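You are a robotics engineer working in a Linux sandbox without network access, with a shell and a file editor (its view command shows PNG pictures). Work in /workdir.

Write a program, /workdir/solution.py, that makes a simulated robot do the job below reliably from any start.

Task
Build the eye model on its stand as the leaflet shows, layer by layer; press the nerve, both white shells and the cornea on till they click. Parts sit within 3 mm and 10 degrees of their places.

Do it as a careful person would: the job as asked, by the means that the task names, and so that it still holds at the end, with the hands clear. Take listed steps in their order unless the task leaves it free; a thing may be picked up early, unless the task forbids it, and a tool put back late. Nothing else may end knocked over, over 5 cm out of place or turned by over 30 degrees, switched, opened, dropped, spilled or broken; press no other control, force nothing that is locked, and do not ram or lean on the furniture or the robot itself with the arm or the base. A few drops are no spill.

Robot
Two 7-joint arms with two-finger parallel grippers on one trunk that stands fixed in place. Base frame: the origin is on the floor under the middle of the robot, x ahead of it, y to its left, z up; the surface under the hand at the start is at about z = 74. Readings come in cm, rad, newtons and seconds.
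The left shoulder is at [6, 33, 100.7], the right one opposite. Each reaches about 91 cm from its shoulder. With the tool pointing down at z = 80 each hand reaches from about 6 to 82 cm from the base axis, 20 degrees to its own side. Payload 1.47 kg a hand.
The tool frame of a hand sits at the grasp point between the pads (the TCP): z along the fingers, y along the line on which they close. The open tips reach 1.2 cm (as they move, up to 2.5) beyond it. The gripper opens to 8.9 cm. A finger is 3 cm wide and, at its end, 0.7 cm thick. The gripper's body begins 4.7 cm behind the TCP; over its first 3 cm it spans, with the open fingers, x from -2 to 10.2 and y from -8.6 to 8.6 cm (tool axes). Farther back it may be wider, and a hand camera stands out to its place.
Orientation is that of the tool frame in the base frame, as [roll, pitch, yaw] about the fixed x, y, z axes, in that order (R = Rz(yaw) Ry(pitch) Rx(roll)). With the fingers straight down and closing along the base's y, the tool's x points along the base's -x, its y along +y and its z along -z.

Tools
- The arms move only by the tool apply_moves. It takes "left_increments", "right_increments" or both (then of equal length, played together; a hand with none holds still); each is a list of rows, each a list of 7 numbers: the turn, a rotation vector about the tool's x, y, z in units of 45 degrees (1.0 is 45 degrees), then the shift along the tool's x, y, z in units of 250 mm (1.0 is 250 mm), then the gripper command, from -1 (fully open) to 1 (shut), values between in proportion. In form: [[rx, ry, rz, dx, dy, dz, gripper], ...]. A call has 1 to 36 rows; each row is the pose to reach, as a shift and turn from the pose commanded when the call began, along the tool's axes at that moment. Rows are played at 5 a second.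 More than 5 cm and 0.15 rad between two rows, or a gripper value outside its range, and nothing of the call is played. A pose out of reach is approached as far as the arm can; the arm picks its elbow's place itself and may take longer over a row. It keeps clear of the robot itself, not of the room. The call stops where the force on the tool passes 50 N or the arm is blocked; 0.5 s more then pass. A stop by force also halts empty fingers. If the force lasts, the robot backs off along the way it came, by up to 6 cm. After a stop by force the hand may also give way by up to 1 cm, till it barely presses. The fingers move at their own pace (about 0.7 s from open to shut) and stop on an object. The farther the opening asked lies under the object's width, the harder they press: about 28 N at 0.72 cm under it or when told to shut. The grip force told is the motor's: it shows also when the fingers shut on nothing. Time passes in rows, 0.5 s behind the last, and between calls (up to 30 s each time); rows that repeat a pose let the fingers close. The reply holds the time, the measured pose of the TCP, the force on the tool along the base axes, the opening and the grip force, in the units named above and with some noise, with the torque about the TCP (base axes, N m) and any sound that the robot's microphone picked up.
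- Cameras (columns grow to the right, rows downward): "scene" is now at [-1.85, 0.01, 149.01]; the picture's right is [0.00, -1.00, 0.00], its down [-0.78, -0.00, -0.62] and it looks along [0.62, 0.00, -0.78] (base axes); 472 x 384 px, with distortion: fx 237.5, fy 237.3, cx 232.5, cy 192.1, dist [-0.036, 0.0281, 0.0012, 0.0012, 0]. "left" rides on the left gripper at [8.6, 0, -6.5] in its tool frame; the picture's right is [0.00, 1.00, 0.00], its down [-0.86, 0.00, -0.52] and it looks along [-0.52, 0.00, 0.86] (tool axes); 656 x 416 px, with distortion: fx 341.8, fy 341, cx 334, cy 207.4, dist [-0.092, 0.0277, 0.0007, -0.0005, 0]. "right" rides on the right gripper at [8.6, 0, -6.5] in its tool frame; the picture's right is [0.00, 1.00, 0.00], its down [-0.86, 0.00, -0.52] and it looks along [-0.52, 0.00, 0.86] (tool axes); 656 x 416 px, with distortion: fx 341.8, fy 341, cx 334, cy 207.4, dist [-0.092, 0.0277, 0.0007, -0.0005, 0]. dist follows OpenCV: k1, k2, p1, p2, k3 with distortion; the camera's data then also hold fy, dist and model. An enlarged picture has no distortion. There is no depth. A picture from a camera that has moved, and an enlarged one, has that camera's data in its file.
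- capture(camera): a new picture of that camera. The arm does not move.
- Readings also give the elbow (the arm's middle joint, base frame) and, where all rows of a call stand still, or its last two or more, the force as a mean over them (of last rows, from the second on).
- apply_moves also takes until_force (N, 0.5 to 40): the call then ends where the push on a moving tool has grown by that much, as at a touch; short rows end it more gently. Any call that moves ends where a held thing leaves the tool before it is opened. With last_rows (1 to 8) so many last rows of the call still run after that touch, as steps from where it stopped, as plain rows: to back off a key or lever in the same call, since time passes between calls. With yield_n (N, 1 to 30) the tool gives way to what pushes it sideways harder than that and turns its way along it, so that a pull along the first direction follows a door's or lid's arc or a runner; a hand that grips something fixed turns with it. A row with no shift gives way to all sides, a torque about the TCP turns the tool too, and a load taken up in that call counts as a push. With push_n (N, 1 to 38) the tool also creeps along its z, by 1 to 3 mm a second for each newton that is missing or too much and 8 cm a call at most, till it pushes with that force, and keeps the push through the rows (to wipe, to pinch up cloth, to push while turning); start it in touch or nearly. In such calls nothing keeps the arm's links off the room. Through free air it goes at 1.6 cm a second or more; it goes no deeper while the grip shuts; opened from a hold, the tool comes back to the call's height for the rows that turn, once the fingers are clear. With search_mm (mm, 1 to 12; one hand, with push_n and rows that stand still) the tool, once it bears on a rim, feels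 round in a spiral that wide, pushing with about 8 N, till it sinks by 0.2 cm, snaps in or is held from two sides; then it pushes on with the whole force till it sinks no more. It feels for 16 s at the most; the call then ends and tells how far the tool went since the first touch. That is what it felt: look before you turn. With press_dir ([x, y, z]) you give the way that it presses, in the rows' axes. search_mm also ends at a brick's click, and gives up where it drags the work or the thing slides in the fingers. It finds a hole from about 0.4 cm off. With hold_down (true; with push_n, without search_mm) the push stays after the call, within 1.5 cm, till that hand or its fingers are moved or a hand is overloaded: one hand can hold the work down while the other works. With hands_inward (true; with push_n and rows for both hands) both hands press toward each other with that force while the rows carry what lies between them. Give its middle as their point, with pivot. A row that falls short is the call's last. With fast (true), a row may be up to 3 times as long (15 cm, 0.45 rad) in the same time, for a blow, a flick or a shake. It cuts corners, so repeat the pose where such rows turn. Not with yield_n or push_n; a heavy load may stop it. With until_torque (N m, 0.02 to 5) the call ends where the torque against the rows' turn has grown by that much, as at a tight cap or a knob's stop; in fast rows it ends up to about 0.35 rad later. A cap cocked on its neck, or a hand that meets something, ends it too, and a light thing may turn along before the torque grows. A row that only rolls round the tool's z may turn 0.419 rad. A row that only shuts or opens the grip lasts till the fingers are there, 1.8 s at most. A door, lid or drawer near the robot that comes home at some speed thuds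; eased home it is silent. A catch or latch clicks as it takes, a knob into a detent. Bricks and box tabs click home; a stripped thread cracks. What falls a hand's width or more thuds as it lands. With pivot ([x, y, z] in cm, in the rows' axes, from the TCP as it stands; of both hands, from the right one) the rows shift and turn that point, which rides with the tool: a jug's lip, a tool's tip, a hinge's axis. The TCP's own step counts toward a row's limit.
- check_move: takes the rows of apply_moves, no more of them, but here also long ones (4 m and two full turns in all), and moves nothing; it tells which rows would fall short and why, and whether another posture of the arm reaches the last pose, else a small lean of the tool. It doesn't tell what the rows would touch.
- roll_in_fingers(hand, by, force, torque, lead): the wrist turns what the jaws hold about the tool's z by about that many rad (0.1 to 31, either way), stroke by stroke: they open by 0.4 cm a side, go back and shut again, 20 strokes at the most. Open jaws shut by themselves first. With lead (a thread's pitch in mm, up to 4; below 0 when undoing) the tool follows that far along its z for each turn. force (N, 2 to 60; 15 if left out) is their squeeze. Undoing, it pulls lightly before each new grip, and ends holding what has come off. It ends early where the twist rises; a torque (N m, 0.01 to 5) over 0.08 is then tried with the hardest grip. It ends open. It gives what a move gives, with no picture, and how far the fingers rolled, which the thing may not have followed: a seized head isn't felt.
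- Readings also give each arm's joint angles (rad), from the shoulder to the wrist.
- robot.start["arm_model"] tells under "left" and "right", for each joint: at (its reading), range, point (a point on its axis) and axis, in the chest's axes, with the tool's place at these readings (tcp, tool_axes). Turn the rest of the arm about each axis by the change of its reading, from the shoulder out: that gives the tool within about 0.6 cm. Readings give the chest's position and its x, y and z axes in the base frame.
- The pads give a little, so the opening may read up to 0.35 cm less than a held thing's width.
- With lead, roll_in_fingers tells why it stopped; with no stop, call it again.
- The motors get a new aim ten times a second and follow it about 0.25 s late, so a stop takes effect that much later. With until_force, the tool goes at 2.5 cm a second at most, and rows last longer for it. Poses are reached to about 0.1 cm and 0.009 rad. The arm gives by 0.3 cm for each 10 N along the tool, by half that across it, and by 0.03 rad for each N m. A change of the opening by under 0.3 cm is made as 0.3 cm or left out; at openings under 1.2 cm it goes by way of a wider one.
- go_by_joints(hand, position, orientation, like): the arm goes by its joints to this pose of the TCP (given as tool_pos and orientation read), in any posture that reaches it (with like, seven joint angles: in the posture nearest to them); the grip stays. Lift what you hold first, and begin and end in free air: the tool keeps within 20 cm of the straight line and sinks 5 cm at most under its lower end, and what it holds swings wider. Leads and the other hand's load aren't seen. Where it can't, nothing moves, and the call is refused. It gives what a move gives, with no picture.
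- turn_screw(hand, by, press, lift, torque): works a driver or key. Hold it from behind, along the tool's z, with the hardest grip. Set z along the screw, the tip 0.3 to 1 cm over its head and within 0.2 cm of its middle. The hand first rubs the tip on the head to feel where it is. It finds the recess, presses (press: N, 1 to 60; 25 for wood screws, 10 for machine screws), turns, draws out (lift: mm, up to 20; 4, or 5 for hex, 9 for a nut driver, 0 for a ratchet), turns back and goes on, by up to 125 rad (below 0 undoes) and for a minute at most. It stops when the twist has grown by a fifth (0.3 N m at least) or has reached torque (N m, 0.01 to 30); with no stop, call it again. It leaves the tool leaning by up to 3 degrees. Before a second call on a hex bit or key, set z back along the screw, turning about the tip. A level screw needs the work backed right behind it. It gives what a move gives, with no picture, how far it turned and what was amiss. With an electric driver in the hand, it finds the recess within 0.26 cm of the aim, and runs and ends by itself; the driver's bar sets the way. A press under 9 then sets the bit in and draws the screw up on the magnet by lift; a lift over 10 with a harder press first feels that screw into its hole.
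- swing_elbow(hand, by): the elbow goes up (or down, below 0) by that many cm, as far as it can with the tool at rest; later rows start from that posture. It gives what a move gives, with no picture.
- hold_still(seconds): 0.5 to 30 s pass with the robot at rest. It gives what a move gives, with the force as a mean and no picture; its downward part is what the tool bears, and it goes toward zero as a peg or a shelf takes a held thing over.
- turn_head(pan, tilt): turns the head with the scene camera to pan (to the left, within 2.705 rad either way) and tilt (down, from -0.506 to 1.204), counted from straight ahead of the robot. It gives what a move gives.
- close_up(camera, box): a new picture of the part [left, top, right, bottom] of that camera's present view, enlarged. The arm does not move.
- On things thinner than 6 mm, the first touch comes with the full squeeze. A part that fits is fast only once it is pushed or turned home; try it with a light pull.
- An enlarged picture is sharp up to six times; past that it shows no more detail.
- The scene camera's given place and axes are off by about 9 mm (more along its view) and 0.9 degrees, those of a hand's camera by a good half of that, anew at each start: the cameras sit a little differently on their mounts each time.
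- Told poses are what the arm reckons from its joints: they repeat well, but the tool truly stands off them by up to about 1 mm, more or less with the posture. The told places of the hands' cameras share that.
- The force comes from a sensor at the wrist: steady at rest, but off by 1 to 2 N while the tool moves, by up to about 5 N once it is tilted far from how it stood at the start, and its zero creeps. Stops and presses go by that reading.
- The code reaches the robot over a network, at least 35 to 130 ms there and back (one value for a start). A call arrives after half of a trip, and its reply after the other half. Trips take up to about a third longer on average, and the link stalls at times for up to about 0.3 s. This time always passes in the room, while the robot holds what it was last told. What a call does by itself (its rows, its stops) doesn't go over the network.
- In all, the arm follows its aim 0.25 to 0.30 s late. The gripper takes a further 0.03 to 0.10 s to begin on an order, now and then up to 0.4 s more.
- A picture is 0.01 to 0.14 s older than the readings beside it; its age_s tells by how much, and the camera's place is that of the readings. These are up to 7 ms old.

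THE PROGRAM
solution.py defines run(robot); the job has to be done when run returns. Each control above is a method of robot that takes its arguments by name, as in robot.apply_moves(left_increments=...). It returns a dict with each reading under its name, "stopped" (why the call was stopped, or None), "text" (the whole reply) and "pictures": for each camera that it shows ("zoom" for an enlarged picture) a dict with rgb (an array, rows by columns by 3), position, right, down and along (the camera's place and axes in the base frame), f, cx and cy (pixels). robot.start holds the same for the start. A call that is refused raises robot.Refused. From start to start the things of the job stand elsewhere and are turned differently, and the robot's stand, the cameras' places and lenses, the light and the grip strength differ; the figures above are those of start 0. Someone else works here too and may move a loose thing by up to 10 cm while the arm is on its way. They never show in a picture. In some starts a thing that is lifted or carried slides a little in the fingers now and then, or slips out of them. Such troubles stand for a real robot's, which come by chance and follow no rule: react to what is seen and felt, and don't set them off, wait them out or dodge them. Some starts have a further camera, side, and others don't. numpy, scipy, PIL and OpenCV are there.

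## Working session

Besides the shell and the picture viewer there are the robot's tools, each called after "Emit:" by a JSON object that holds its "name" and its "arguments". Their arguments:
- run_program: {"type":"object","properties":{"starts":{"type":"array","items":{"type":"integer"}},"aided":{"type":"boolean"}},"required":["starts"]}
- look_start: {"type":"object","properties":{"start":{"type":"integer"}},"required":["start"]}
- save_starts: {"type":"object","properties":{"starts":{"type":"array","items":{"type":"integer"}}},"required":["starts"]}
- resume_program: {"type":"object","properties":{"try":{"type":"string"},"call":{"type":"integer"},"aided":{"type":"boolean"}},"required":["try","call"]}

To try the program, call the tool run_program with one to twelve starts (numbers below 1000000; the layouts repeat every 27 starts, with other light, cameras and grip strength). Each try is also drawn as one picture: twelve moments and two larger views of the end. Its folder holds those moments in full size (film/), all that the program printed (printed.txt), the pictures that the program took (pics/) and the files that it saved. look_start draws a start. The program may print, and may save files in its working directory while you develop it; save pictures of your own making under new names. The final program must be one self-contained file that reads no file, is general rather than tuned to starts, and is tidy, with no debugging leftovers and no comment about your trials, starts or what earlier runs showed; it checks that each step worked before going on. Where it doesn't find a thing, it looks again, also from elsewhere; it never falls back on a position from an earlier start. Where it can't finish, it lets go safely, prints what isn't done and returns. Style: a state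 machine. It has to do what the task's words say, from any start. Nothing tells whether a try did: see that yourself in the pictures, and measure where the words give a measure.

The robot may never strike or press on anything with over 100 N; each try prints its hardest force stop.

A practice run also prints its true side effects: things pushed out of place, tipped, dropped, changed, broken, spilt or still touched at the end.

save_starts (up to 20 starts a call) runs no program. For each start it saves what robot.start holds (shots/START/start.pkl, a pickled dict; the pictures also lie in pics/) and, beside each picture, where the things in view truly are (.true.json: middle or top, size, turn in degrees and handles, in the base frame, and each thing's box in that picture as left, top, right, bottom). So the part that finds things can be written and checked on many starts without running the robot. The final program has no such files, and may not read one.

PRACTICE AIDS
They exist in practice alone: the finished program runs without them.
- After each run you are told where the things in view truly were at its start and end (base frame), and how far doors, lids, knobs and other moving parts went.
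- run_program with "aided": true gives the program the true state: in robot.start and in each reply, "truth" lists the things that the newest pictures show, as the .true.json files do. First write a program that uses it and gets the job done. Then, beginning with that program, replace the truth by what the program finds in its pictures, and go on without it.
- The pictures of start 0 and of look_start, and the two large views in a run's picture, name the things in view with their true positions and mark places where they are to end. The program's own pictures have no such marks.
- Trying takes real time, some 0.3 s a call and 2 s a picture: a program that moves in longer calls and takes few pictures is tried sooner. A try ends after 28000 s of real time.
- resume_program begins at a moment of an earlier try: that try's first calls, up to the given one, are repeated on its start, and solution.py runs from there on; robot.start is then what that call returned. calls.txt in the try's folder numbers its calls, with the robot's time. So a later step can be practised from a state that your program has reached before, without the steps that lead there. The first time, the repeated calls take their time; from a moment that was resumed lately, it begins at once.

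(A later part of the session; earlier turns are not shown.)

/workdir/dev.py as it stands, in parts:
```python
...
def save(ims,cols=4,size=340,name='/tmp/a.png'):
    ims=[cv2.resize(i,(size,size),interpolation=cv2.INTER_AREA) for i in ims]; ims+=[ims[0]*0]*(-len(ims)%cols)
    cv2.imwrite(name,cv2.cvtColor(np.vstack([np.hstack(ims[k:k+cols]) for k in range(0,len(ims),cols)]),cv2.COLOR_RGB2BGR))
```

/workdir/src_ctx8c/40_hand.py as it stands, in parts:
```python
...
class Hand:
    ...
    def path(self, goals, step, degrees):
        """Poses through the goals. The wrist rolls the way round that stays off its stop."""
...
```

View /tmp/s22a.png

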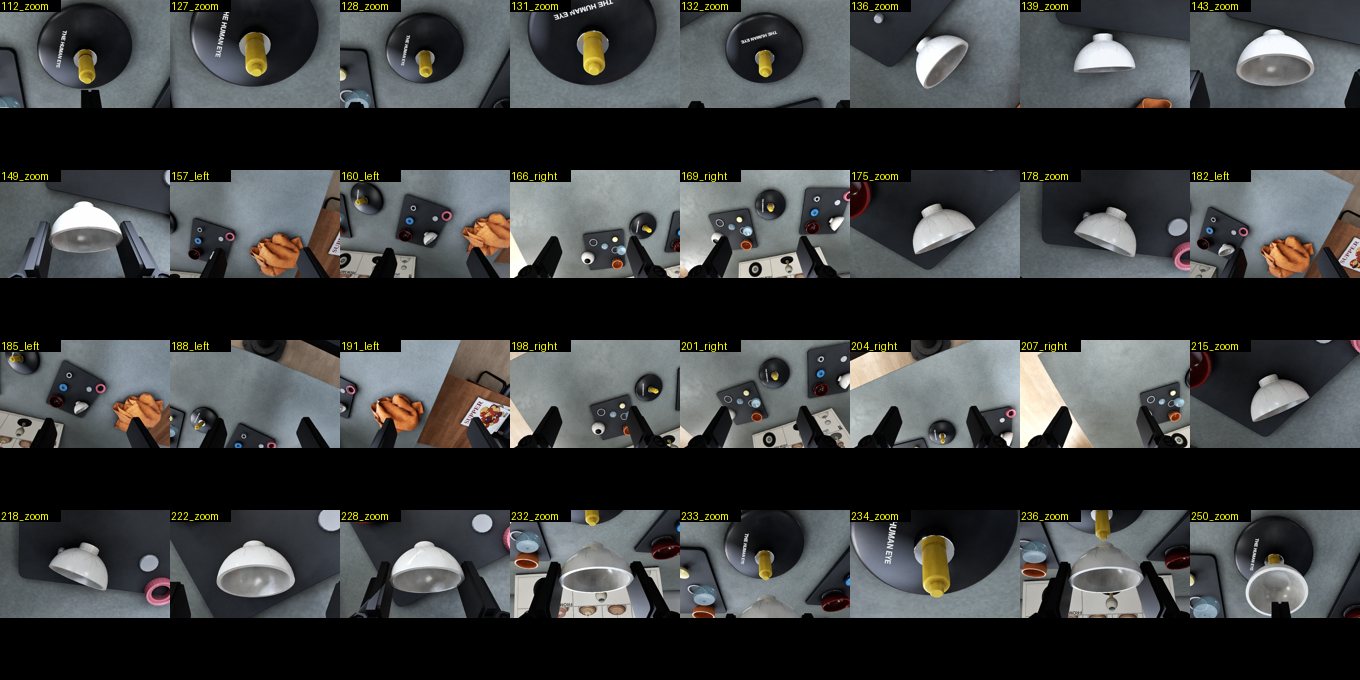

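```bash
cd /workdir && cat > sheet_events.py <<'EOF'
import sys, glob, os
from PIL import Image, ImageDraw
def pics_by_call(run):
    calls = [l.split() for l in open(f"runs/{run}/calls.txt")]
    takes = [int(c[0]) for c in calls if c[-1] in ("capture", "close_up")]
    fs = [f for f in sorted(glob.glob(f"runs/{run}/pics/*.png"), key=lambda f: int(os.path.basename(f).split('_')[0])) if not os.path.basename(f).startswith("000")]
    assert len(fs) == len(takes), (len(fs), len(takes))
    return list(zip(takes, fs))
W, H = 232, 148
events = [a.split(":") for a in sys.argv[2:]]
rows = []
for run, call in events:
    ps = pics_by_call(run); k = next(i for i, (c, f) in enumerate(ps) if c >= int(call))
    zo = [p for p in ps[k:] if "zoom" in p[1]]
    rows.append((run, ps[max(k - 6, 0):k])); rows.append((run, zo[:6]))
sheet = Image.new("RGB", (6 * W, len(rows) * H))
for r, (run, ps) in enumerate(rows):
    for k, (c, f) in enumerate(ps):
        im = Image.open(f).convert("RGB"); im.thumbnail((W, H))
        d = ImageDraw.Draw(im); d.rectangle((0, 0, 110, 11), fill=0); d.text((1, 0), f"{run[4:]} call {c}", fill=(255, 255, 0))
        sheet.paste(im, (k * W, r * H))
sheet.save(sys.argv[1])
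EOF
python sheet_events.py /tmp/e1.png 024_start15:384 024_start17:62 024_start18:344 024_start19:522; python sheet_events.py /tmp/e2.png 024_start21:261 024_start22:559 024_start24:361
```

```text
(no output)
```

View /tmp/e1.png

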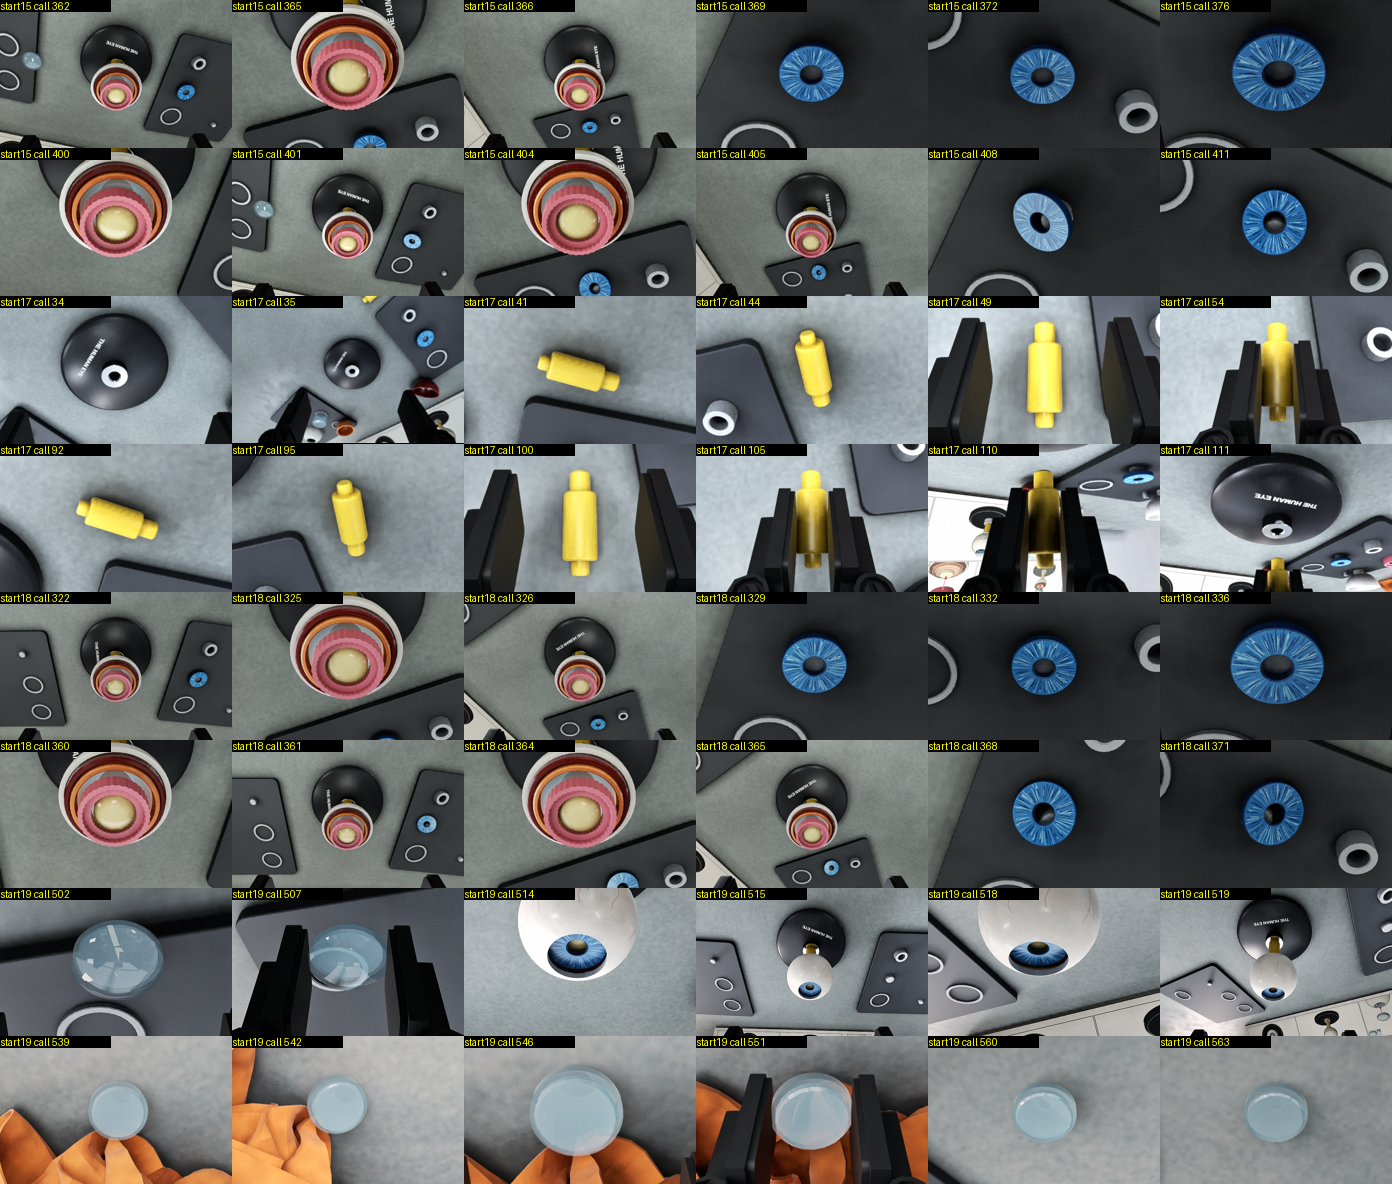

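View /tmp/e2.png

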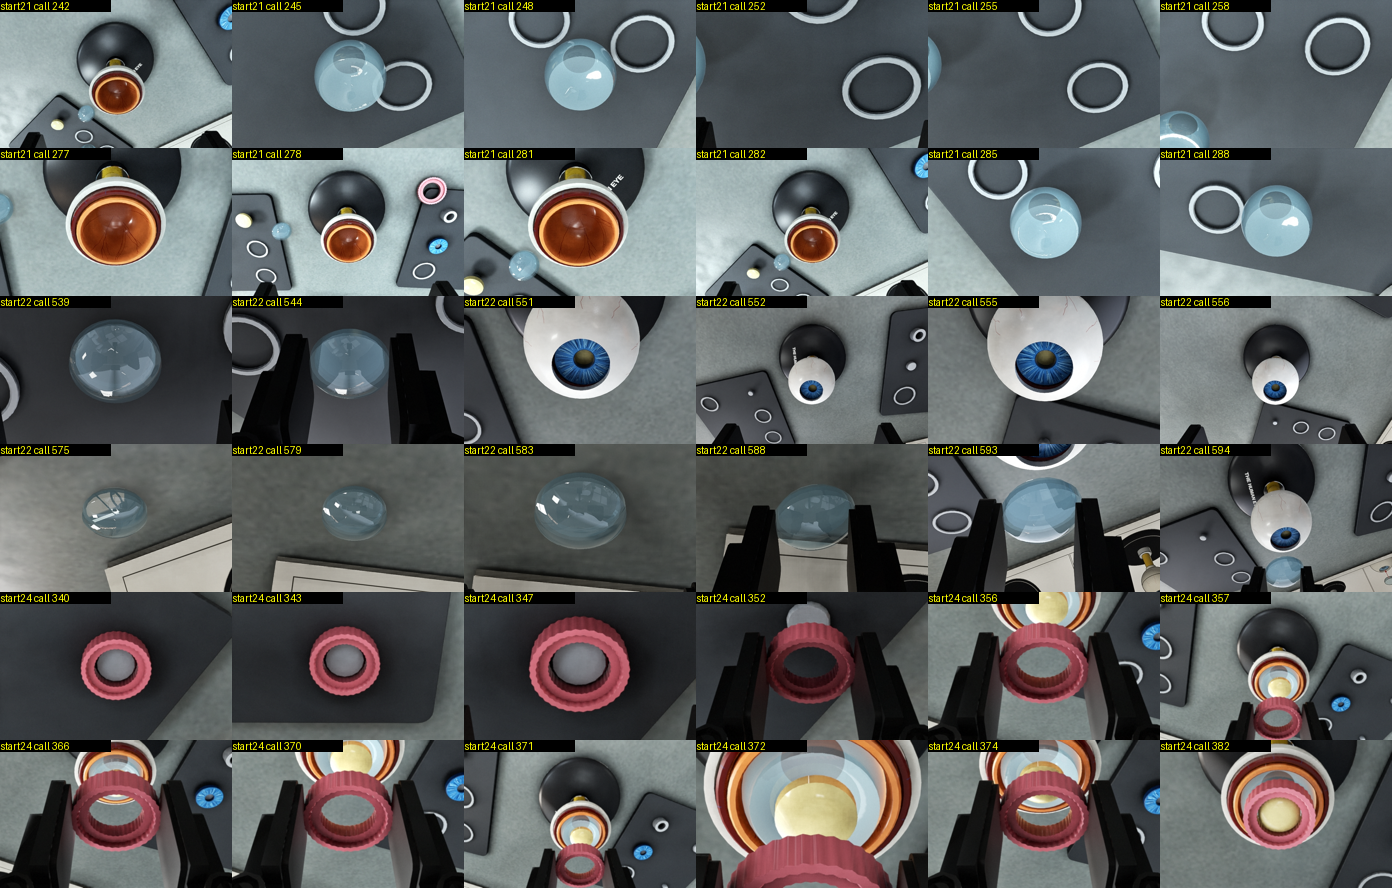

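Emit:
{"name": "run_program", "arguments": {"starts": [26,1013,1014,1015,1016,1017,1018,1019,1020,1021,1022,1023]}}

```text
start 26: the program ran to its end; ended at 662 s after 558 calls; force stops 1, the hardest at 50 N; side effects: none; picture: runs/025_start26/film.png
truly, at the start (base frame, cm): model stand middle [57.0, -8.3, 75.2], turned -81.0 degrees; choroid cup middle [71.7, 2.0, 75.7], turned -88.0 degrees; retina cup middle [72.4, -21.2, 75.7], turned -116.0 degrees; vitreous body middle [64.0, -25.3, 76.2], turned 29.0 degrees; model lens middle [55.5, -22.2, 76.0], turned -90.0 degrees; ciliary ring middle [53.1, 19.8, 75.1], turned -110.0 degrees; iris disc middle [60.7, 6.8, 75.8], turned -90.0 degrees; optic nerve middle [57.3, 9.7, 75.6], turned 8.0 degrees; back sclera shell middle [68.0, 16.3, 76.5], turned -55.0 degrees; front sclera shell middle [67.9, -34.8, 76.1], turned -149.0 degrees; cornea middle [61.9, -17.7, 75.3], turned 108.0 degrees; right model board middle [61.7, -26.7, 74.8], turned -90.0 degrees; left model board middle [61.7, 11.3, 74.9], turned -90.0 degrees; orange t-shirt middle [60.2, 38.7, 76.8], its own corners (two of the hem, then the upper outer ends) [[53.9, 40.5, 74.2], [56.8, 31.8, 74.2], [59.8, 29.1, 74.1], [55.8, 46.9, 74.1]], the middle of its top edge [70.2, 36.6, 74.2], 20% lying open
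truly, at the end (base frame, cm): model stand middle [57.0, -8.3, 75.2], turned -81.0 degrees; choroid cup middle [57.0, -8.3, 81.8], turned -89.0 degrees; retina cup middle [57.0, -8.3, 82.1], turned -129.0 degrees; vitreous body middle [57.0, -8.2, 82.4], turned 55.0 degrees; model lens middle [57.0, -8.3, 84.0], turned -78.0 degrees; ciliary ring middle [57.0, -8.3, 84.2], turned 135.0 degrees; iris disc middle [57.1, -8.2, 84.7], turned 86.0 degrees; optic nerve middle [57.0, -8.3, 77.7], turned -169.0 degrees; back sclera shell middle [57.0, -8.3, 81.1], turned -76.0 degrees; front sclera shell middle [57.0, -8.3, 84.1], turned -124.0 degrees; cornea middle [57.0, -8.3, 85.8], turned -31.0 degrees; orange t-shirt middle [60.2, 38.7, 76.8], its own corners (two of the hem, then the upper outer ends) [[53.9, 40.5, 74.2], [56.8, 31.8, 74.2], [59.8, 29.1, 74.1], [55.8, 46.9, 74.1]], the middle of its top edge [70.2, 36.6, 74.2], 20% lying open; right model board middle [61.7, -26.8, 74.8], turned -90.0 degrees
The eye model is built.

start 1013: the program ran to its end; ended at 759 s after 636 calls; force stops 0; side effects: none; picture: runs/025_start1013/film.png
truly, at the start (base frame, cm): model stand middle [58.1, 1.0, 75.2], turned 112.0 degrees; choroid cup middle [59.1, 15.1, 75.8], turned 87.0 degrees; retina cup middle [75.9, -9.8, 76.2], turned -72.0 degrees; vitreous body middle [66.7, -14.6, 76.3], turned -102.0 degrees; model lens middle [60.5, -12.2, 76.0], turned -90.0 degrees; ciliary ring middle [59.8, 23.2, 75.3], turned 161.0 degrees; iris disc middle [68.3, 17.0, 75.8], turned -83.0 degrees; optic nerve middle [68.5, 28.2, 75.6], turned -71.0 degrees; back sclera shell middle [76.5, 29.7, 76.5], turned -20.0 degrees; front sclera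 shell middle [76.6, -25.2, 75.8], turned 169.0 degrees; cornea middle [58.3, -20.7, 75.5], turned 110.0 degrees; right model board middle [66.7, -16.7, 74.8], turned -90.0 degrees; left model board middle [68.8, 21.6, 74.9], turned -83.0 degrees; orange t-shirt middle [65.2, 48.7, 76.8], its own corners (two of the hem, then the upper outer ends) [[58.9, 50.5, 74.2], [61.7, 41.8, 74.2], [64.8, 39.1, 74.1], [60.8, 57.0, 74.1]], the middle of its top edge [75.1, 46.6, 74.2], 20% lying open
truly, at the end (base frame, cm): model stand middle [58.1, 1.0, 75.2], turned 112.0 degrees; model lens middle [58.2, 1.0, 84.0], turned -69.0 degrees; ciliary ring middle [58.2, 1.0, 84.2], turned 142.0 degrees; iris disc middle [58.3, 1.0, 84.7], turned -177.0 degrees; back sclera shell middle [58.1, 1.0, 81.1], turned -40.0 degrees; front sclera shell middle [58.1, 1.0, 84.1], turned -177.0 degrees; cornea middle [58.1, 1.0, 85.8], turned 130.0 degrees; orange t-shirt middle [65.2, 48.7, 76.8], its own corners (two of the hem, then the upper outer ends) [[58.9, 50.5, 74.2], [61.7, 41.8, 74.2], [64.8, 39.1, 74.1], [60.8, 57.0, 74.1]], the middle of its top edge [75.1, 46.6, 74.2], 20% lying open
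The eye model is built.

start 1014: the program ran to its end; ended at 564 s after 543 calls; force stops 0; side effects: none; picture: runs/025_start1014/film.png
truly, at the start (base frame, cm): model stand middle [63.9, 3.5, 75.2], turned -94.0 degrees; choroid cup middle [75.7, 17.0, 76.2], turned -94.0 degrees; retina cup middle [74.8, -14.3, 76.2], turned 145.0 degrees; vitreous body middle [65.1, -21.2, 76.2], turned 64.0 degrees; model lens middle [59.4, -12.4, 76.0], turned -92.0 degrees; ciliary ring middle [57.2, 21.3, 75.3], turned -153.0 degrees; iris disc middle [65.4, 15.8, 75.8], turned -88.0 degrees; optic nerve middle [64.3, 19.7, 75.6], turned 149.0 degrees; back sclera shell middle [69.2, 27.1, 76.5], turned -56.0 degrees; front sclera shell middle [74.7, -25.2, 75.8], turned -84.0 degrees; cornea middle [66.6, -9.0, 75.5], turned -35.0 degrees; right model board middle [65.5, -17.1, 74.8], turned -92.0 degrees; left model board middle [66.2, 20.4, 74.9], turned -88.0 degrees; orange t-shirt middle [65.2, 48.7, 76.8], its own corners (two of the hem, then the upper outer ends) [[58.9, 50.5, 74.2], [61.7, 41.8, 74.2], [64.8, 39.1, 74.1], [60.8, 57.0, 74.1]], the middle of its top edge [75.1, 46.6, 74.2], 20% lying open
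truly, at the end (base frame, cm): model stand middle [63.9, 3.5, 75.2], turned -94.0 degrees; choroid cup middle [63.8, 3.5, 81.8], turned -91.0 degrees; retina cup middle [63.8, 3.5, 82.1], turned 152.0 degrees; vitreous body middle [63.8, 3.5, 82.4], turned 84.0 degrees; model lens middle [63.9, 3.5, 84.0], turned -71.0 degrees; ciliary ring middle [63.9, 3.5, 84.2], turned -163.0 degrees; iris disc middle [64.0, 3.5, 84.7], turned -96.0 degrees; optic nerve middle [63.9, 3.5, 77.7], turned -162.0 degrees; back sclera shell middle [63.9, 3.5, 81.1], turned -81.0 degrees; front sclera shell middle [63.9, 3.5, 84.1], turned -59.0 degrees; cornea middle [63.9, 3.5, 85.8], turned -15.0 degrees; orange t-shirt middle [65.2, 48.7, 76.8], its own corners (two of the hem, then the upper outer ends) [[58.9, 50.5, 74.2], [61.7, 41.8, 74.2], [64.8, 39.1, 74.1], [60.8, 57.0, 74.1]], the middle of its top edge [75.1, 46.6, 74.2], 20% lying open
The eye model is built.

start 1015: the program ran to its end; ended at 577 s after 519 calls; force stops 0; side effects: none; picture: runs/025_start1015/film.png
truly, at the start (base frame, cm): model stand middle [63.3, 7.0, 75.2], turned 95.0 degrees; choroid cup middle [72.3, 22.7, 75.8], turned 144.0 degrees; retina cup middle [67.6, -4.4, 76.2], turned -97.0 degrees; vitreous body middle [60.6, -1.9, 75.6], turned 63.0 degrees; model lens middle [55.5, -6.7, 76.0], turned -94.0 degrees; ciliary ring middle [57.7, 35.4, 75.1], turned 70.0 degrees; iris disc middle [60.7, 21.8, 75.8], turned -90.0 degrees; optic nerve middle [55.6, 25.8, 75.6], turned 16.0 degrees; back sclera shell middle [69.4, 36.8, 75.8], turned 46.0 degrees; front sclera shell middle [69.8, -13.9, 76.1], turned 1.0 degrees; cornea middle [52.6, -17.9, 75.5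], turned -130.0 degrees; right model board middle [61.4, -11.6, 74.8], turned -94.0 degrees; left model board middle [61.7, 26.3, 74.9], turned -90.0 degrees
truly, at the end (base frame, cm): model stand middle [63.3, 7.0, 75.2], turned 95.0 degrees; choroid cup middle [63.4, 7.0, 81.8], turned 169.0 degrees; retina cup middle [63.3, 7.0, 82.1], turned -90.0 degrees; vitreous body middle [63.3, 7.0, 82.4], turned 124.0 degrees; model lens middle [63.4, 7.0, 84.0], turned -95.0 degrees; ciliary ring middle [63.5, 7.1, 84.2], turned 2.0 degrees; iris disc middle [63.4, 7.1, 84.7], turned -99.0 degrees; optic nerve middle [63.3, 7.0, 77.7], turned 51.0 degrees; back sclera shell middle [63.3, 7.0, 81.1], turned -2.0 degrees; front sclera shell middle [63.3, 7.0, 84.1], turned 21.0 degrees; cornea middle [63.3, 7.0, 85.8], turned -110.0 degrees; orange t-shirt middle [60.2, 53.7, 76.8], its own corners (two of the hem, then the upper outer ends) [[53.9, 55.5, 74.2], [56.7, 46.8, 74.2], [59.8, 44.1, 74.1], [55.8, 61.9, 74.1]], the middle of its top edge [70.1, 51.6, 74.2], 20% lying open; left model board middle [61.7, 26.3, 74.9], turned -90.0 degrees
The eye model is built.

start 1016: the program ran to its end; ended at 627 s after 564 calls; force stops 0; side effects: none; picture: runs/025_start1016/film.png
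truly, at the start (base frame, cm): model stand middle [56.5, 3.7, 75.2], turned -76.0 degrees; choroid cup middle [70.7, 11.9, 75.8], turned 140.0 degrees; retina cup middle [67.6, -9.8, 76.3], turned 136.0 degrees; vitreous body middle [61.2, -12.2, 76.2], turned -90.0 degrees; model lens middle [55.5, -12.2, 76.0], turned -90.0 degrees; ciliary ring middle [57.2, 25.5, 75.3], turned -90.0 degrees; iris disc middle [60.7, 16.8, 75.8], turned -90.0 degrees; optic nerve middle [49.6, 15.4, 74.8], turned 176.0 degrees; back sclera shell middle [64.7, 26.8, 76.5], turned -67.0 degrees; front sclera shell middle [64.7, -20.8, 76.1], turned -172.0 degrees; cornea middle [57.7, -19.3, 75.6], turned -37.0 degrees; left model board middle [61.7, 21.3, 74.9], turned -90.0 degrees; orange t-shirt middle [60.2, 48.7, 76.8], its own corners (two of the hem, then the upper outer ends) [[53.9, 50.5, 74.2], [56.8, 41.8, 74.2], [59.8, 39.1, 74.1], [55.8, 56.9, 74.1]], the middle of its top edge [70.2, 46.6, 74.2], 20% lying open
truly, at the end (base frame, cm): model stand middle [56.5, 3.7, 75.2], turned -76.0 degrees; choroid cup middle [56.5, 3.7, 81.8], turned 25.0 degrees; retina cup middle [56.5, 3.7, 82.1], turned 144.0 degrees; vitreous body middle [56.5, 3.7, 82.4], turned -70.0 degrees; model lens middle [56.5, 3.7, 84.0], turned -87.0 degrees; ciliary ring middle [56.6, 3.7, 84.2], turned -110.0 degrees; iris disc middle [56.6, 3.7, 84.7], turned 165.0 degrees; optic nerve middle [56.5, 3.7, 77.7], turned -8.0 degrees; back sclera shell middle [56.5, 3.7, 81.1], turned -57.0 degrees; front sclera shell middle [56.5, 3.7, 84.1], turned -134.0 degrees; cornea middle [56.5, 3.7, 85.8], turned -27.0 degrees; orange t-shirt middle [60.2, 48.7, 76.8], its own corners (two of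 the hem, then the upper outer ends) [[53.9, 50.5, 74.2], [56.8, 41.8, 74.2], [59.8, 39.1, 74.1], [55.8, 56.9, 74.1]], the middle of its top edge [70.2, 46.6, 74.2], 20% lying open; left model board middle [61.7, 21.3, 74.9], turned -90.0 degrees
The eye model is built.

start 1017: the program ran to its end; ended at 718 s after 645 calls; force stops 0; side effects: none; picture: runs/025_start1017/film.png
truly, at the start (base frame, cm): model stand middle [51.0, -7.1, 75.2], turned 2.0 degrees; choroid cup middle [60.7, 5.6, 76.2], turned -97.0 degrees; retina cup middle [65.0, -20.8, 76.3], turned 46.0 degrees; vitreous body middle [62.2, -28.9, 76.2], turned 90.0 degrees; model lens middle [50.6, -21.4, 76.0], turned -90.0 degrees; ciliary ring middle [53.6, 12.0, 75.3], turned 111.0 degrees; iris disc middle [54.8, 6.3, 75.8], turned -97.0 degrees; optic nerve middle [49.8, 1.5, 75.1], turned -138.0 degrees; back sclera shell middle [64.4, 17.1, 76.5], turned 84.0 degrees; front sclera shell middle [52.5, -34.5, 76.1], turned 107.0 degrees; cornea middle [49.7, -27.5, 75.5], turned -57.0 degrees; right model board middle [56.9, -25.8, 74.8], turned -90.0 degrees; left model board middle [56.4, 10.7, 74.9], turned -97.0 degrees; orange t-shirt middle [55.2, 38.7, 76.8], its own corners (two of the hem, then the upper outer ends) [[48.9, 40.5, 74.2], [51.8, 31.8, 74.2], [54.8, 29.1, 74.1], [50.8, 46.9, 74.1]], the middle of its top edge [65.2, 36.6, 74.2], 20% lying open; eye model leaflet middle [82.2, -14.1, 87.3], turned -91.0 degrees
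truly, at the end (base frame, cm): model stand middle [51.0, -7.1, 75.2], turned 2.0 degrees; choroid cup middle [51.1, -7.1, 81.8], turned -111.0 degrees; retina cup middle [51.1, -7.1, 82.1], turned 57.0 degrees; vitreous body middle [51.1, -7.1, 82.4], turned -35.0 degrees; model lens middle [51.0, -7.1, 84.0], turned -67.0 degrees; ciliary ring middle [51.0, -7.1, 84.2], turned 90.0 degrees; iris disc middle [51.1, -7.1, 84.7], turned 108.0 degrees; optic nerve middle [51.0, -7.1, 77.7], turned 114.0 degrees; back sclera shell middle [51.0, -7.1, 81.1], turned 55.0 degrees; front sclera shell middle [51.0, -7.1, 84.1], turned 175.0 degrees; cornea middle [51.0, -7.1, 85.8], turned -22.0 degrees; orange t-shirt middle [55.2, 38.7, 76.8], its own corners (two of the hem, then the upper outer ends) [[48.9, 40.5, 74.2], [51.8, 31.8, 74.2], [54.8, 29.1, 74.1], [50.8, 46.9, 74.1]], the middle of its top edge [65.2, 36.6, 74.2], 20% lying open; right model board middle [56.9, -25.8, 74.8], turned -90.0 degrees
The eye model is built.

start 1018: the program ran to its end; ended at 576 s after 506 calls; force stops 0; side effects: none; picture: runs/025_start1018/film.png
truly, at the start (base frame, cm): model stand middle [60.0, 12.2, 75.2], turned -111.0 degrees; choroid cup middle [76.1, 23.5, 76.2], turned -6.0 degrees; retina cup middle [75.8, -9.1, 76.2], turned -94.0 degrees; vitreous body middle [68.3, -4.8, 76.2], turned -93.0 degrees; model lens middle [62.6, -4.5, 76.0], turned -93.0 degrees; ciliary ring middle [59.7, 34.6, 75.3], turned 62.0 degrees; iris disc middle [66.2, 26.9, 75.8], turned -91.0 degrees; optic nerve middle [59.7, 29.5, 75.6], turned -127.0 degrees; back sclera shell middle [69.0, 37.9, 76.5], turned 90.0 degrees; front sclera shell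 middle [66.6, -14.6, 76.2], turned 178.0 degrees; cornea middle [59.1, -12.0, 75.5], turned -148.0 degrees; right model board middle [68.5, -9.4, 74.8], turned -93.0 degrees; left model board middle [67.3, 31.4, 74.9], turned -91.0 degrees
truly, at the end (base frame, cm): model stand middle [60.0, 12.2, 75.2], turned -111.0 degrees; choroid cup middle [60.0, 12.2, 81.8], turned -15.0 degrees; model lens middle [60.0, 12.2, 84.0], turned -79.0 degrees; ciliary ring middle [60.0, 12.2, 84.2], turned 52.0 degrees; iris disc middle [60.1, 12.3, 84.7], turned -118.0 degrees; optic nerve middle [60.0, 12.2, 77.7], turned -174.0 degrees; back sclera shell middle [60.0, 12.2, 81.1], turned 64.0 degrees; front sclera shell middle [60.0, 12.2, 84.1], turned -152.0 degrees; cornea middle [60.0, 12.2, 85.8], turned -134.0 degrees; orange t-shirt middle [65.2, 58.7, 76.8], its own corners (two of the hem, then the upper outer ends) [[58.9, 60.5, 74.2], [61.7, 51.8, 74.2], [64.8, 49.1, 74.1], [60.8, 67.0, 74.1]], the middle of its top edge [75.1, 56.6, 74.2], 20% lying open; left model board middle [67.3, 31.4, 74.9], turned -91.0 degrees
The eye model is built.

start 1019: the program ran to its end; ended at 518 s after 504 calls; force stops 0; side effects: none; picture: runs/025_start1019/film.png
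truly, at the start (base frame, cm): model stand middle [52.7, -2.6, 75.2], turned 114.0 degrees; choroid cup middle [61.7, 11.8, 76.2], turned -90.0 degrees; retina cup middle [64.5, -19.0, 76.2], turned -97.0 degrees; vitreous body middle [58.5, -18.2, 76.2], turned -97.0 degrees; model lens middle [52.9, -17.5, 76.0], turned -97.0 degrees; ciliary ring middle [49.7, 24.7, 75.3], turned -46.0 degrees; iris disc middle [55.7, 11.8, 75.8], turned -90.0 degrees; optic nerve middle [42.3, 20.8, 74.8], turned -62.0 degrees; back sclera shell middle [65.9, 19.4, 76.5], turned -162.0 degrees; front sclera shell middle [62.4, -27.5, 76.1], turned -97.0 degrees; cornea middle [55.3, -23.1, 75.5], turned -80.0 degrees; left model board middle [56.7, 16.3, 74.9], turned -90.0 degrees; right model board middle [58.4, -22.7, 74.8], turned -97.0 degrees; orange t-shirt middle [55.2, 43.7, 76.8], its own corners (two of the hem, then the upper outer ends) [[48.9, 45.5, 74.2], [51.7, 36.8, 74.2], [54.8, 34.1, 74.1], [50.8, 51.9, 74.1]], the middle of its top edge [65.1, 41.6, 74.2], 20% lying open; eye model leaflet middle [84.8, 2.7, 87.3], turned -82.0 degrees
truly, at the end (base frame, cm): model stand middle [52.7, -2.6, 75.2], turned 114.0 degrees; choroid cup middle [52.8, -2.6, 81.8], turned -111.0 degrees; retina cup middle [52.8, -2.6, 82.1], turned -78.0 degrees; vitreous body middle [52.8, -2.6, 82.4], turned -80.0 degrees; model lens middle [52.8, -2.6, 84.0], turned -77.0 degrees; ciliary ring middle [52.7, -2.7, 84.2], turned -111.0 degrees; iris disc middle [52.8, -2.7, 84.7], turned -98.0 degrees; optic nerve middle [52.7, -2.6, 77.7], turned -142.0 degrees; back sclera shell middle [52.7, -2.6, 81.1], turned 177.0 degrees; front sclera shell middle [52.7, -2.6, 84.1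], turned -62.0 degrees; cornea middle [52.7, -2.6, 85.8], turned -60.0 degrees; orange t-shirt middle [55.2, 43.7, 76.8], its own corners (two of the hem, then the upper outer ends) [[48.9, 45.5, 74.2], [51.7, 36.8, 74.2], [54.8, 34.1, 74.1], [50.8, 51.9, 74.1]], the middle of its top edge [65.1, 41.6, 74.2], 20% lying open; right model board middle [58.4, -22.7, 74.8], turned -97.0 degrees; left model board middle [56.7, 16.3, 74.9], turned -90.0 degrees
The eye model is built.

start 1020: the program ran to its end; ended at 534 s after 495 calls; force stops 0; side effects: none; picture: runs/025_start1020/film.png
truly, at the start (base frame, cm): model stand middle [49.9, 2.4, 75.2], turned 96.0 degrees; choroid cup middle [46.2, 21.5, 75.8], turned -118.0 degrees; retina cup middle [65.4, -13.7, 76.2], turned 19.0 degrees; vitreous body middle [59.0, -14.1, 76.2], turned 175.0 degrees; model lens middle [50.5, -12.2, 76.0], turned -90.0 degrees; ciliary ring middle [46.9, 13.8, 75.1], turned 168.0 degrees; iris disc middle [55.4, 16.7, 75.8], turned -94.0 degrees; optic nerve middle [48.7, 27.3, 75.6], turned 5.0 degrees; back sclera shell middle [61.3, 27.5, 76.5], turned 44.0 degrees; front sclera shell middle [66.6, -25.6, 75.8], turned 10.0 degrees; cornea middle [52.9, -7.5, 75.2], turned 119.0 degrees; left model board middle [56.7, 21.1, 74.9], turned -94.0 degrees; orange t-shirt middle [55.2, 48.7, 76.8], its own corners (two of the hem, then the upper outer ends) [[48.9, 50.5, 74.2], [51.7, 41.8, 74.2], [54.8, 39.1, 74.1], [50.8, 56.9, 74.1]], the middle of its top edge [65.1, 46.6, 74.2], 20% lying open; right model board middle [56.7, -16.7, 74.8], turned -90.0 degrees; eye model leaflet middle [81.7, 13.9, 87.3], turned -98.0 degrees
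truly, at the end (base frame, cm): model stand middle [49.9, 2.4, 75.2], turned 96.0 degrees; choroid cup middle [49.9, 2.4, 81.8], turned -134.0 degrees; retina cup middle [49.9, 2.4, 82.1], turned 38.0 degrees; vitreous body middle [49.9, 2.4, 82.4], turned -166.0 degrees; model lens middle [49.9, 2.4, 84.0], turned -85.0 degrees; ciliary ring middle [49.9, 2.5, 84.2], turned 155.0 degrees; iris disc middle [50.0, 2.5, 84.7], turned -114.0 degrees; optic nerve middle [49.9, 2.4, 77.7], turned -148.0 degrees; back sclera shell middle [49.9, 2.4, 81.1], turned 9.0 degrees; front sclera shell middle [49.9, 2.4, 84.1], turned 44.0 degrees; cornea middle [49.9, 2.4, 85.8], turned 25.0 degrees; orange t-shirt middle [55.2, 48.7, 76.8], its own corners (two of the hem, then the upper outer ends) [[48.9, 50.5, 74.2], [51.7, 41.8, 74.2], [54.8, 39.1, 74.1], [50.8, 56.9, 74.1]], the middle of its top edge [65.1, 46.6, 74.2], 20% lying open; left model board middle [56.7, 21.1, 74.9], turned -94.0 degrees; right model board middle [56.7, -16.7, 74.8], turned -90.0 degrees
The eye model is built.

start 1021: the program ran to its end; ended at 790 s after 653 calls; force stops 0; side effects: none; picture: runs/025_start1021/film.png
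truly, at the start (base frame, cm): model stand middle [59.0, -10.0, 75.2], turned -13.0 degrees; choroid cup middle [70.1, 4.8, 76.2], turned -99.0 degrees; retina cup middle [73.4, -23.0, 76.2], turned -92.0 degrees; vitreous body middle [66.8, -20.6, 76.3], turned -174.0 degrees; model lens middle [61.8, -22.5, 76.0], turned -92.0 degrees; iris disc middle [64.1, 5.8, 75.8], turned -99.0 degrees; optic nerve middle [68.7, 12.6, 75.6], turned 179.0 degrees; back sclera shell middle [72.0, 19.7, 75.8], turned 62.0 degrees; front sclera shell middle [69.1, -35.4, 76.1], turned 154.0 degrees; cornea middle [64.7, -27.1, 75.5], turned 144.0 degrees; right model board middle [67.8, -27.2, 74.8], turned -92.0 degrees; orange t-shirt middle [65.2, 38.7, 76.8], its own corners (two of the hem, then the upper outer ends) [[58.9, 40.5, 74.2], [61.8, 31.8, 74.2], [64.8, 29.1, 74.1], [60.8, 47.0, 74.1]], the middle of its top edge [75.2, 36.6, 74.2], 20% lying open
truly, at the end (base frame, cm): model stand middle [59.0, -10.0, 75.2], turned -13.0 degrees; model lens middle [59.0, -10.0, 84.0], turned -82.0 degrees; ciliary ring middle [59.1, -10.0, 84.2], turned -95.0 degrees; iris disc middle [59.1, -9.9, 84.7], turned 175.0 degrees; back sclera shell middle [59.0, -10.0, 81.1], turned 97.0 degrees; front sclera shell middle [59.0, -10.0, 84.1], turned 179.0 degrees; cornea middle [59.0, -10.0, 85.8], turned -114.0 degrees; orange t-shirt middle [65.2, 38.7, 76.8], its own corners (two of the hem, then the upper outer ends) [[58.9, 40.5, 74.2], [61.8, 31.8, 74.2], [64.8, 29.1, 74.1], [60.8, 47.0, 74.1]], the middle of its top edge [75.2, 36.6, 74.2], 20% lying open; right model board middle [67.8, -27.2, 74.8], turned -92.0 degrees
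The eye model is built.

start 1022: the program ran to its end; ended at 617 s after 561 calls; force stops 0; side effects: none; picture: runs/025_start1022/film.png
truly, at the start (base frame, cm): model stand middle [50.6, 8.3, 75.2], turned -154.0 degrees; choroid cup middle [63.5, 22.4, 76.2], turned 173.0 degrees; retina cup middle [65.4, -6.4, 76.2], turned -155.0 degrees; vitreous body middle [56.7, -7.9, 76.2], turned -88.0 degrees; model lens middle [51.0, -8.1, 76.0], turned -88.0 degrees; ciliary ring middle [51.2, 35.0, 75.4], turned 91.0 degrees; iris disc middle [54.3, 23.6, 75.8], turned -101.0 degrees; optic nerve middle [55.8, 33.5, 75.6], turned -124.0 degrees; back sclera shell middle [64.1, 29.8, 76.5], turned 75.0 degrees; front sclera shell middle [65.1, -20.7, 75.9], turned 80.0 degrees; cornea middle [47.5, -17.4, 75.3], turned 106.0 degrees; left model board middle [56.1, 27.8, 74.9], turned -101.0 degrees; right model board middle [57.4, -12.4, 74.8], turned -88.0 degrees; orange t-shirt middle [55.2, 53.7, 76.8], its own corners (two of the hem, then the upper outer ends) [[48.9, 55.5, 74.2], [51.7, 46.8, 74.2], [54.8, 44.1, 74.1], [50.8, 61.9, 74.1]], the middle of its top edge [65.1, 51.6, 74.2], 20% lying open
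truly, at the end (base frame, cm): model stand middle [50.6, 8.3, 75.2], turned -154.0 degrees; model lens middle [50.7, 8.4, 84.0], turned -75.0 degrees; ciliary ring middle [50.7, 8.3, 84.2], turned -1.0 degrees; iris disc middle [50.7, 8.4, 84.7], turned -116.0 degrees; back sclera shell middle [50.6, 8.3, 81.1], turned 50.0 degrees; front sclera shell middle [50.6, 8.3, 84.1], turned 148.0 degrees; cornea middle [50.6, 8.3, 85.8], turned 48.0 degrees; orange t-shirt middle [55.2, 53.7, 76.8], its own corners (two of the hem, then the upper outer ends) [[48.9, 55.5, 74.2], [51.7, 46.8, 74.2], [54.8, 44.1, 74.1], [50.8, 61.9, 74.1]], the middle of its top edge [65.1, 51.6, 74.2], 20% lying open; left model board middle [56.1, 27.8, 74.9], turned -101.0 degrees
The eye model is built.

start 1023: the program ran to its end; ended at 602 s after 549 calls; force stops 0; side effects: none; picture: runs/025_start1023/film.png
truly, at the start (base frame, cm): model stand middle [61.5, 3.2, 75.2], turned 84.0 degrees; choroid cup middle [77.1, 12.9, 75.8], turned 141.0 degrees; retina cup middle [67.4, -11.3, 76.4], turned -178.0 degrees; vitreous body middle [56.1, -23.0, 75.7], turned 75.0 degrees; model lens middle [60.5, -12.2, 76.0], turned -90.0 degrees; ciliary ring middle [62.2, 24.0, 75.3], turned -91.0 degrees; iris disc middle [65.7, 15.3, 75.8], turned -91.0 degrees; optic nerve middle [66.1, 19.5, 75.6], turned 41.0 degrees; back sclera shell middle [72.7, 30.1, 75.8], turned 57.0 degrees; front sclera shell middle [70.3, -24.7, 76.1], turned -97.0 degrees; cornea middle [63.2, -16.9, 75.5], turned 178.0 degrees; left model board middle [66.7, 19.8, 74.9], turned -91.0 degrees; orange t-shirt middle [65.2, 48.7, 76.8], its own corners (two of the hem,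 then the upper outer ends) [[58.9, 50.5, 74.2], [61.7, 41.8, 74.2], [64.8, 39.1, 74.1], [60.8, 57.0, 74.1]], the middle of its top edge [75.1, 46.6, 74.2], 20% lying open; right model board middle [66.7, -16.7, 74.8], turned -90.0 degrees
truly, at the end (base frame, cm): model stand middle [61.5, 3.2, 75.2], turned 84.0 degrees; choroid cup middle [61.4, 3.2, 81.8], turned 73.0 degrees; retina cup middle [61.4, 3.2, 82.1], turned -158.0 degrees; vitreous body middle [61.5, 3.2, 82.4], turned 44.0 degrees; model lens middle [61.4, 3.2, 84.0], turned -68.0 degrees; ciliary ring middle [61.5, 3.3, 84.2], turned -100.0 degrees; iris disc middle [61.5, 3.3, 84.7], turned -100.0 degrees; optic nerve middle [61.5, 3.2, 77.7], turned -163.0 degrees; back sclera shell middle [61.5, 3.2, 81.1], turned 4.0 degrees; front sclera shell middle [61.5, 3.2, 84.1], turned -65.0 degrees; cornea middle [61.5, 3.2, 85.8], turned -162.0 degrees; orange t-shirt middle [65.2, 48.7, 76.8], its own corners (two of the hem, then the upper outer ends) [[58.9, 50.5, 74.2], [61.7, 41.8, 74.2], [64.8, 39.1, 74.1], [60.8, 57.0, 74.1]], the middle of its top edge [75.1, 46.6, 74.2], 20% lying open
The eye model is built.
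```

```bash
cd /workdir; for s in 26 1013 1014 1015 1016 1017 1018 1019 1020 1021 1022 1023; do echo -n "start $s captures at: "; grep capture runs/025_start$s/calls.txt | awk 'NR>6{printf "%s(%s) ", $1, $2}'; echo; done
cat > sheet_verify.py <<'EOF'
import sys, glob, os
from PIL import Image, ImageDraw
def pics_by_call(run):
    calls = [l.split() for l in open(f"runs/{run}/calls.txt")]
    takes = [int(c[0]) for c in calls if c[-1] in ("capture", "close_up")]
    fs = [f for f in sorted(glob.glob(f"runs/{run}/pics/*.png"), key=lambda f: int(os.path.basename(f).split('_')[0])) if not os.path.basename(f).startswith("000")]
    return dict(zip(takes, fs))
W, H = 108, 108
rows = []
for run in sys.argv[2:]:
    p = pics_by_call(run)
    # a verification is two pairs of enlarged pictures, four calls apart
    v = [c for c in p if all(c + d in p and "zoom" in p[c + d] for d in (0, 1, 4, 5)) and c + 2 not in p and c - 1 not in p]
    rows.append((run, [(c, p[c]) for c in v]))
n = max(len(r) for _, r in rows)
sheet = Image.new("RGB", (n * W, len(rows) * H))
for r, (run, ps) in enumerate(rows):
    for k, (c, f) in enumerate(ps):
        im = Image.open(f).convert("RGB"); w, h = im.size
        im = im.crop(((w - h) // 2, 0, (w + h) // 2, h)).resize((W, H), Image.LANCZOS)
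        d = ImageDraw.Draw(im); d.rectangle((0, 0, 55, 11), fill=0); d.text((1, 0), f"{run[9:]} {c}", fill=(255, 255, 0))
        sheet.paste(im, (k * W, r * H))
sheet.save(sys.argv[1]); print(sheet.size)
EOF
python sheet_verify.py /tmp/v1.png 024_start19 024_start21 024_start25 025_start1013 025_start1018 025_start1021 025_start1022
```

```text
start 26 captures at: 
start 1013 captures at: 398(465.8) 401(467.7) 406(473.4) 409(475.6) 440(527.6) 443(530.2) 446(532.8) 449(537.5) 455(546.9) 458(548.9) 461(550.8) 464(556.1) 
start 1014 captures at: 409(418.7) 412(420.3) 417(426.5) 420(428.3) 
start 1015 captures at: 
start 1016 captures at: 121(153.4) 124(156.1) 129(161.6) 132(164.0) 
start 1017 captures at: 246(270.3) 249(272.3) 254(278.6) 257(280.3) 408(475.5) 411(477.2) 416(483.5) 419(485.3) 
start 1018 captures at: 
start 1019 captures at: 
start 1020 captures at: 
start 1021 captures at: 135(184.2) 138(186.0) 143(191.8) 146(193.6) 517(605.4) 520(607.3) 525(613.0) 528(615.2) 552(645.6) 555(647.4) 558(649.4) 561(654.5) 567(665.4) 570(667.4) 573(669.2) 576(674.6) 
start 1022 captures at: 471(506.3) 474(508.0) 479(513.5) 482(516.0) 
start 1023 captures at: 134(165.7) 137(168.2) 142(173.9) 145(175.6) 
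(1404, 756)
```

View /tmp/v1.png

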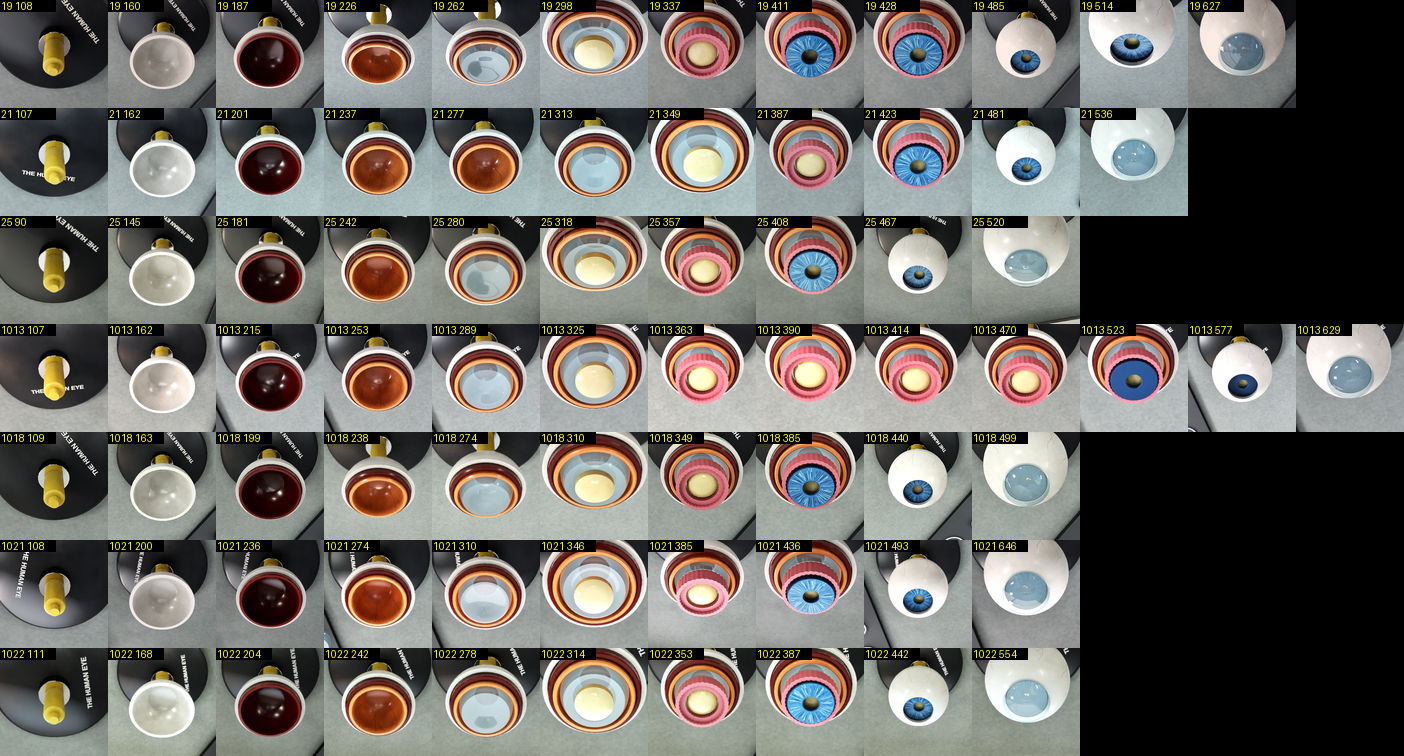

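```bash
cd /workdir && python sheet_events.py /tmp/e1.png 025_start1013:398 025_start1013:440 025_start1014:409 025_start1016:121 025_start1017:246; python sheet_events.py /tmp/e2.png 025_start1017:408 025_start1021:135 025_start1021:517 025_start1022:471 025_start1023:134; python - <<'EOF'
from PIL import Image
for n in ("e1","e2"):
    im=Image.open(f"/tmp/{n}.png"); im=im.resize((int(im.width*.8),int(im.height*.8)),Image.LANCZOS); im.save(f"/tmp/{n}.png")
EOF
```

```text
(no output)
```

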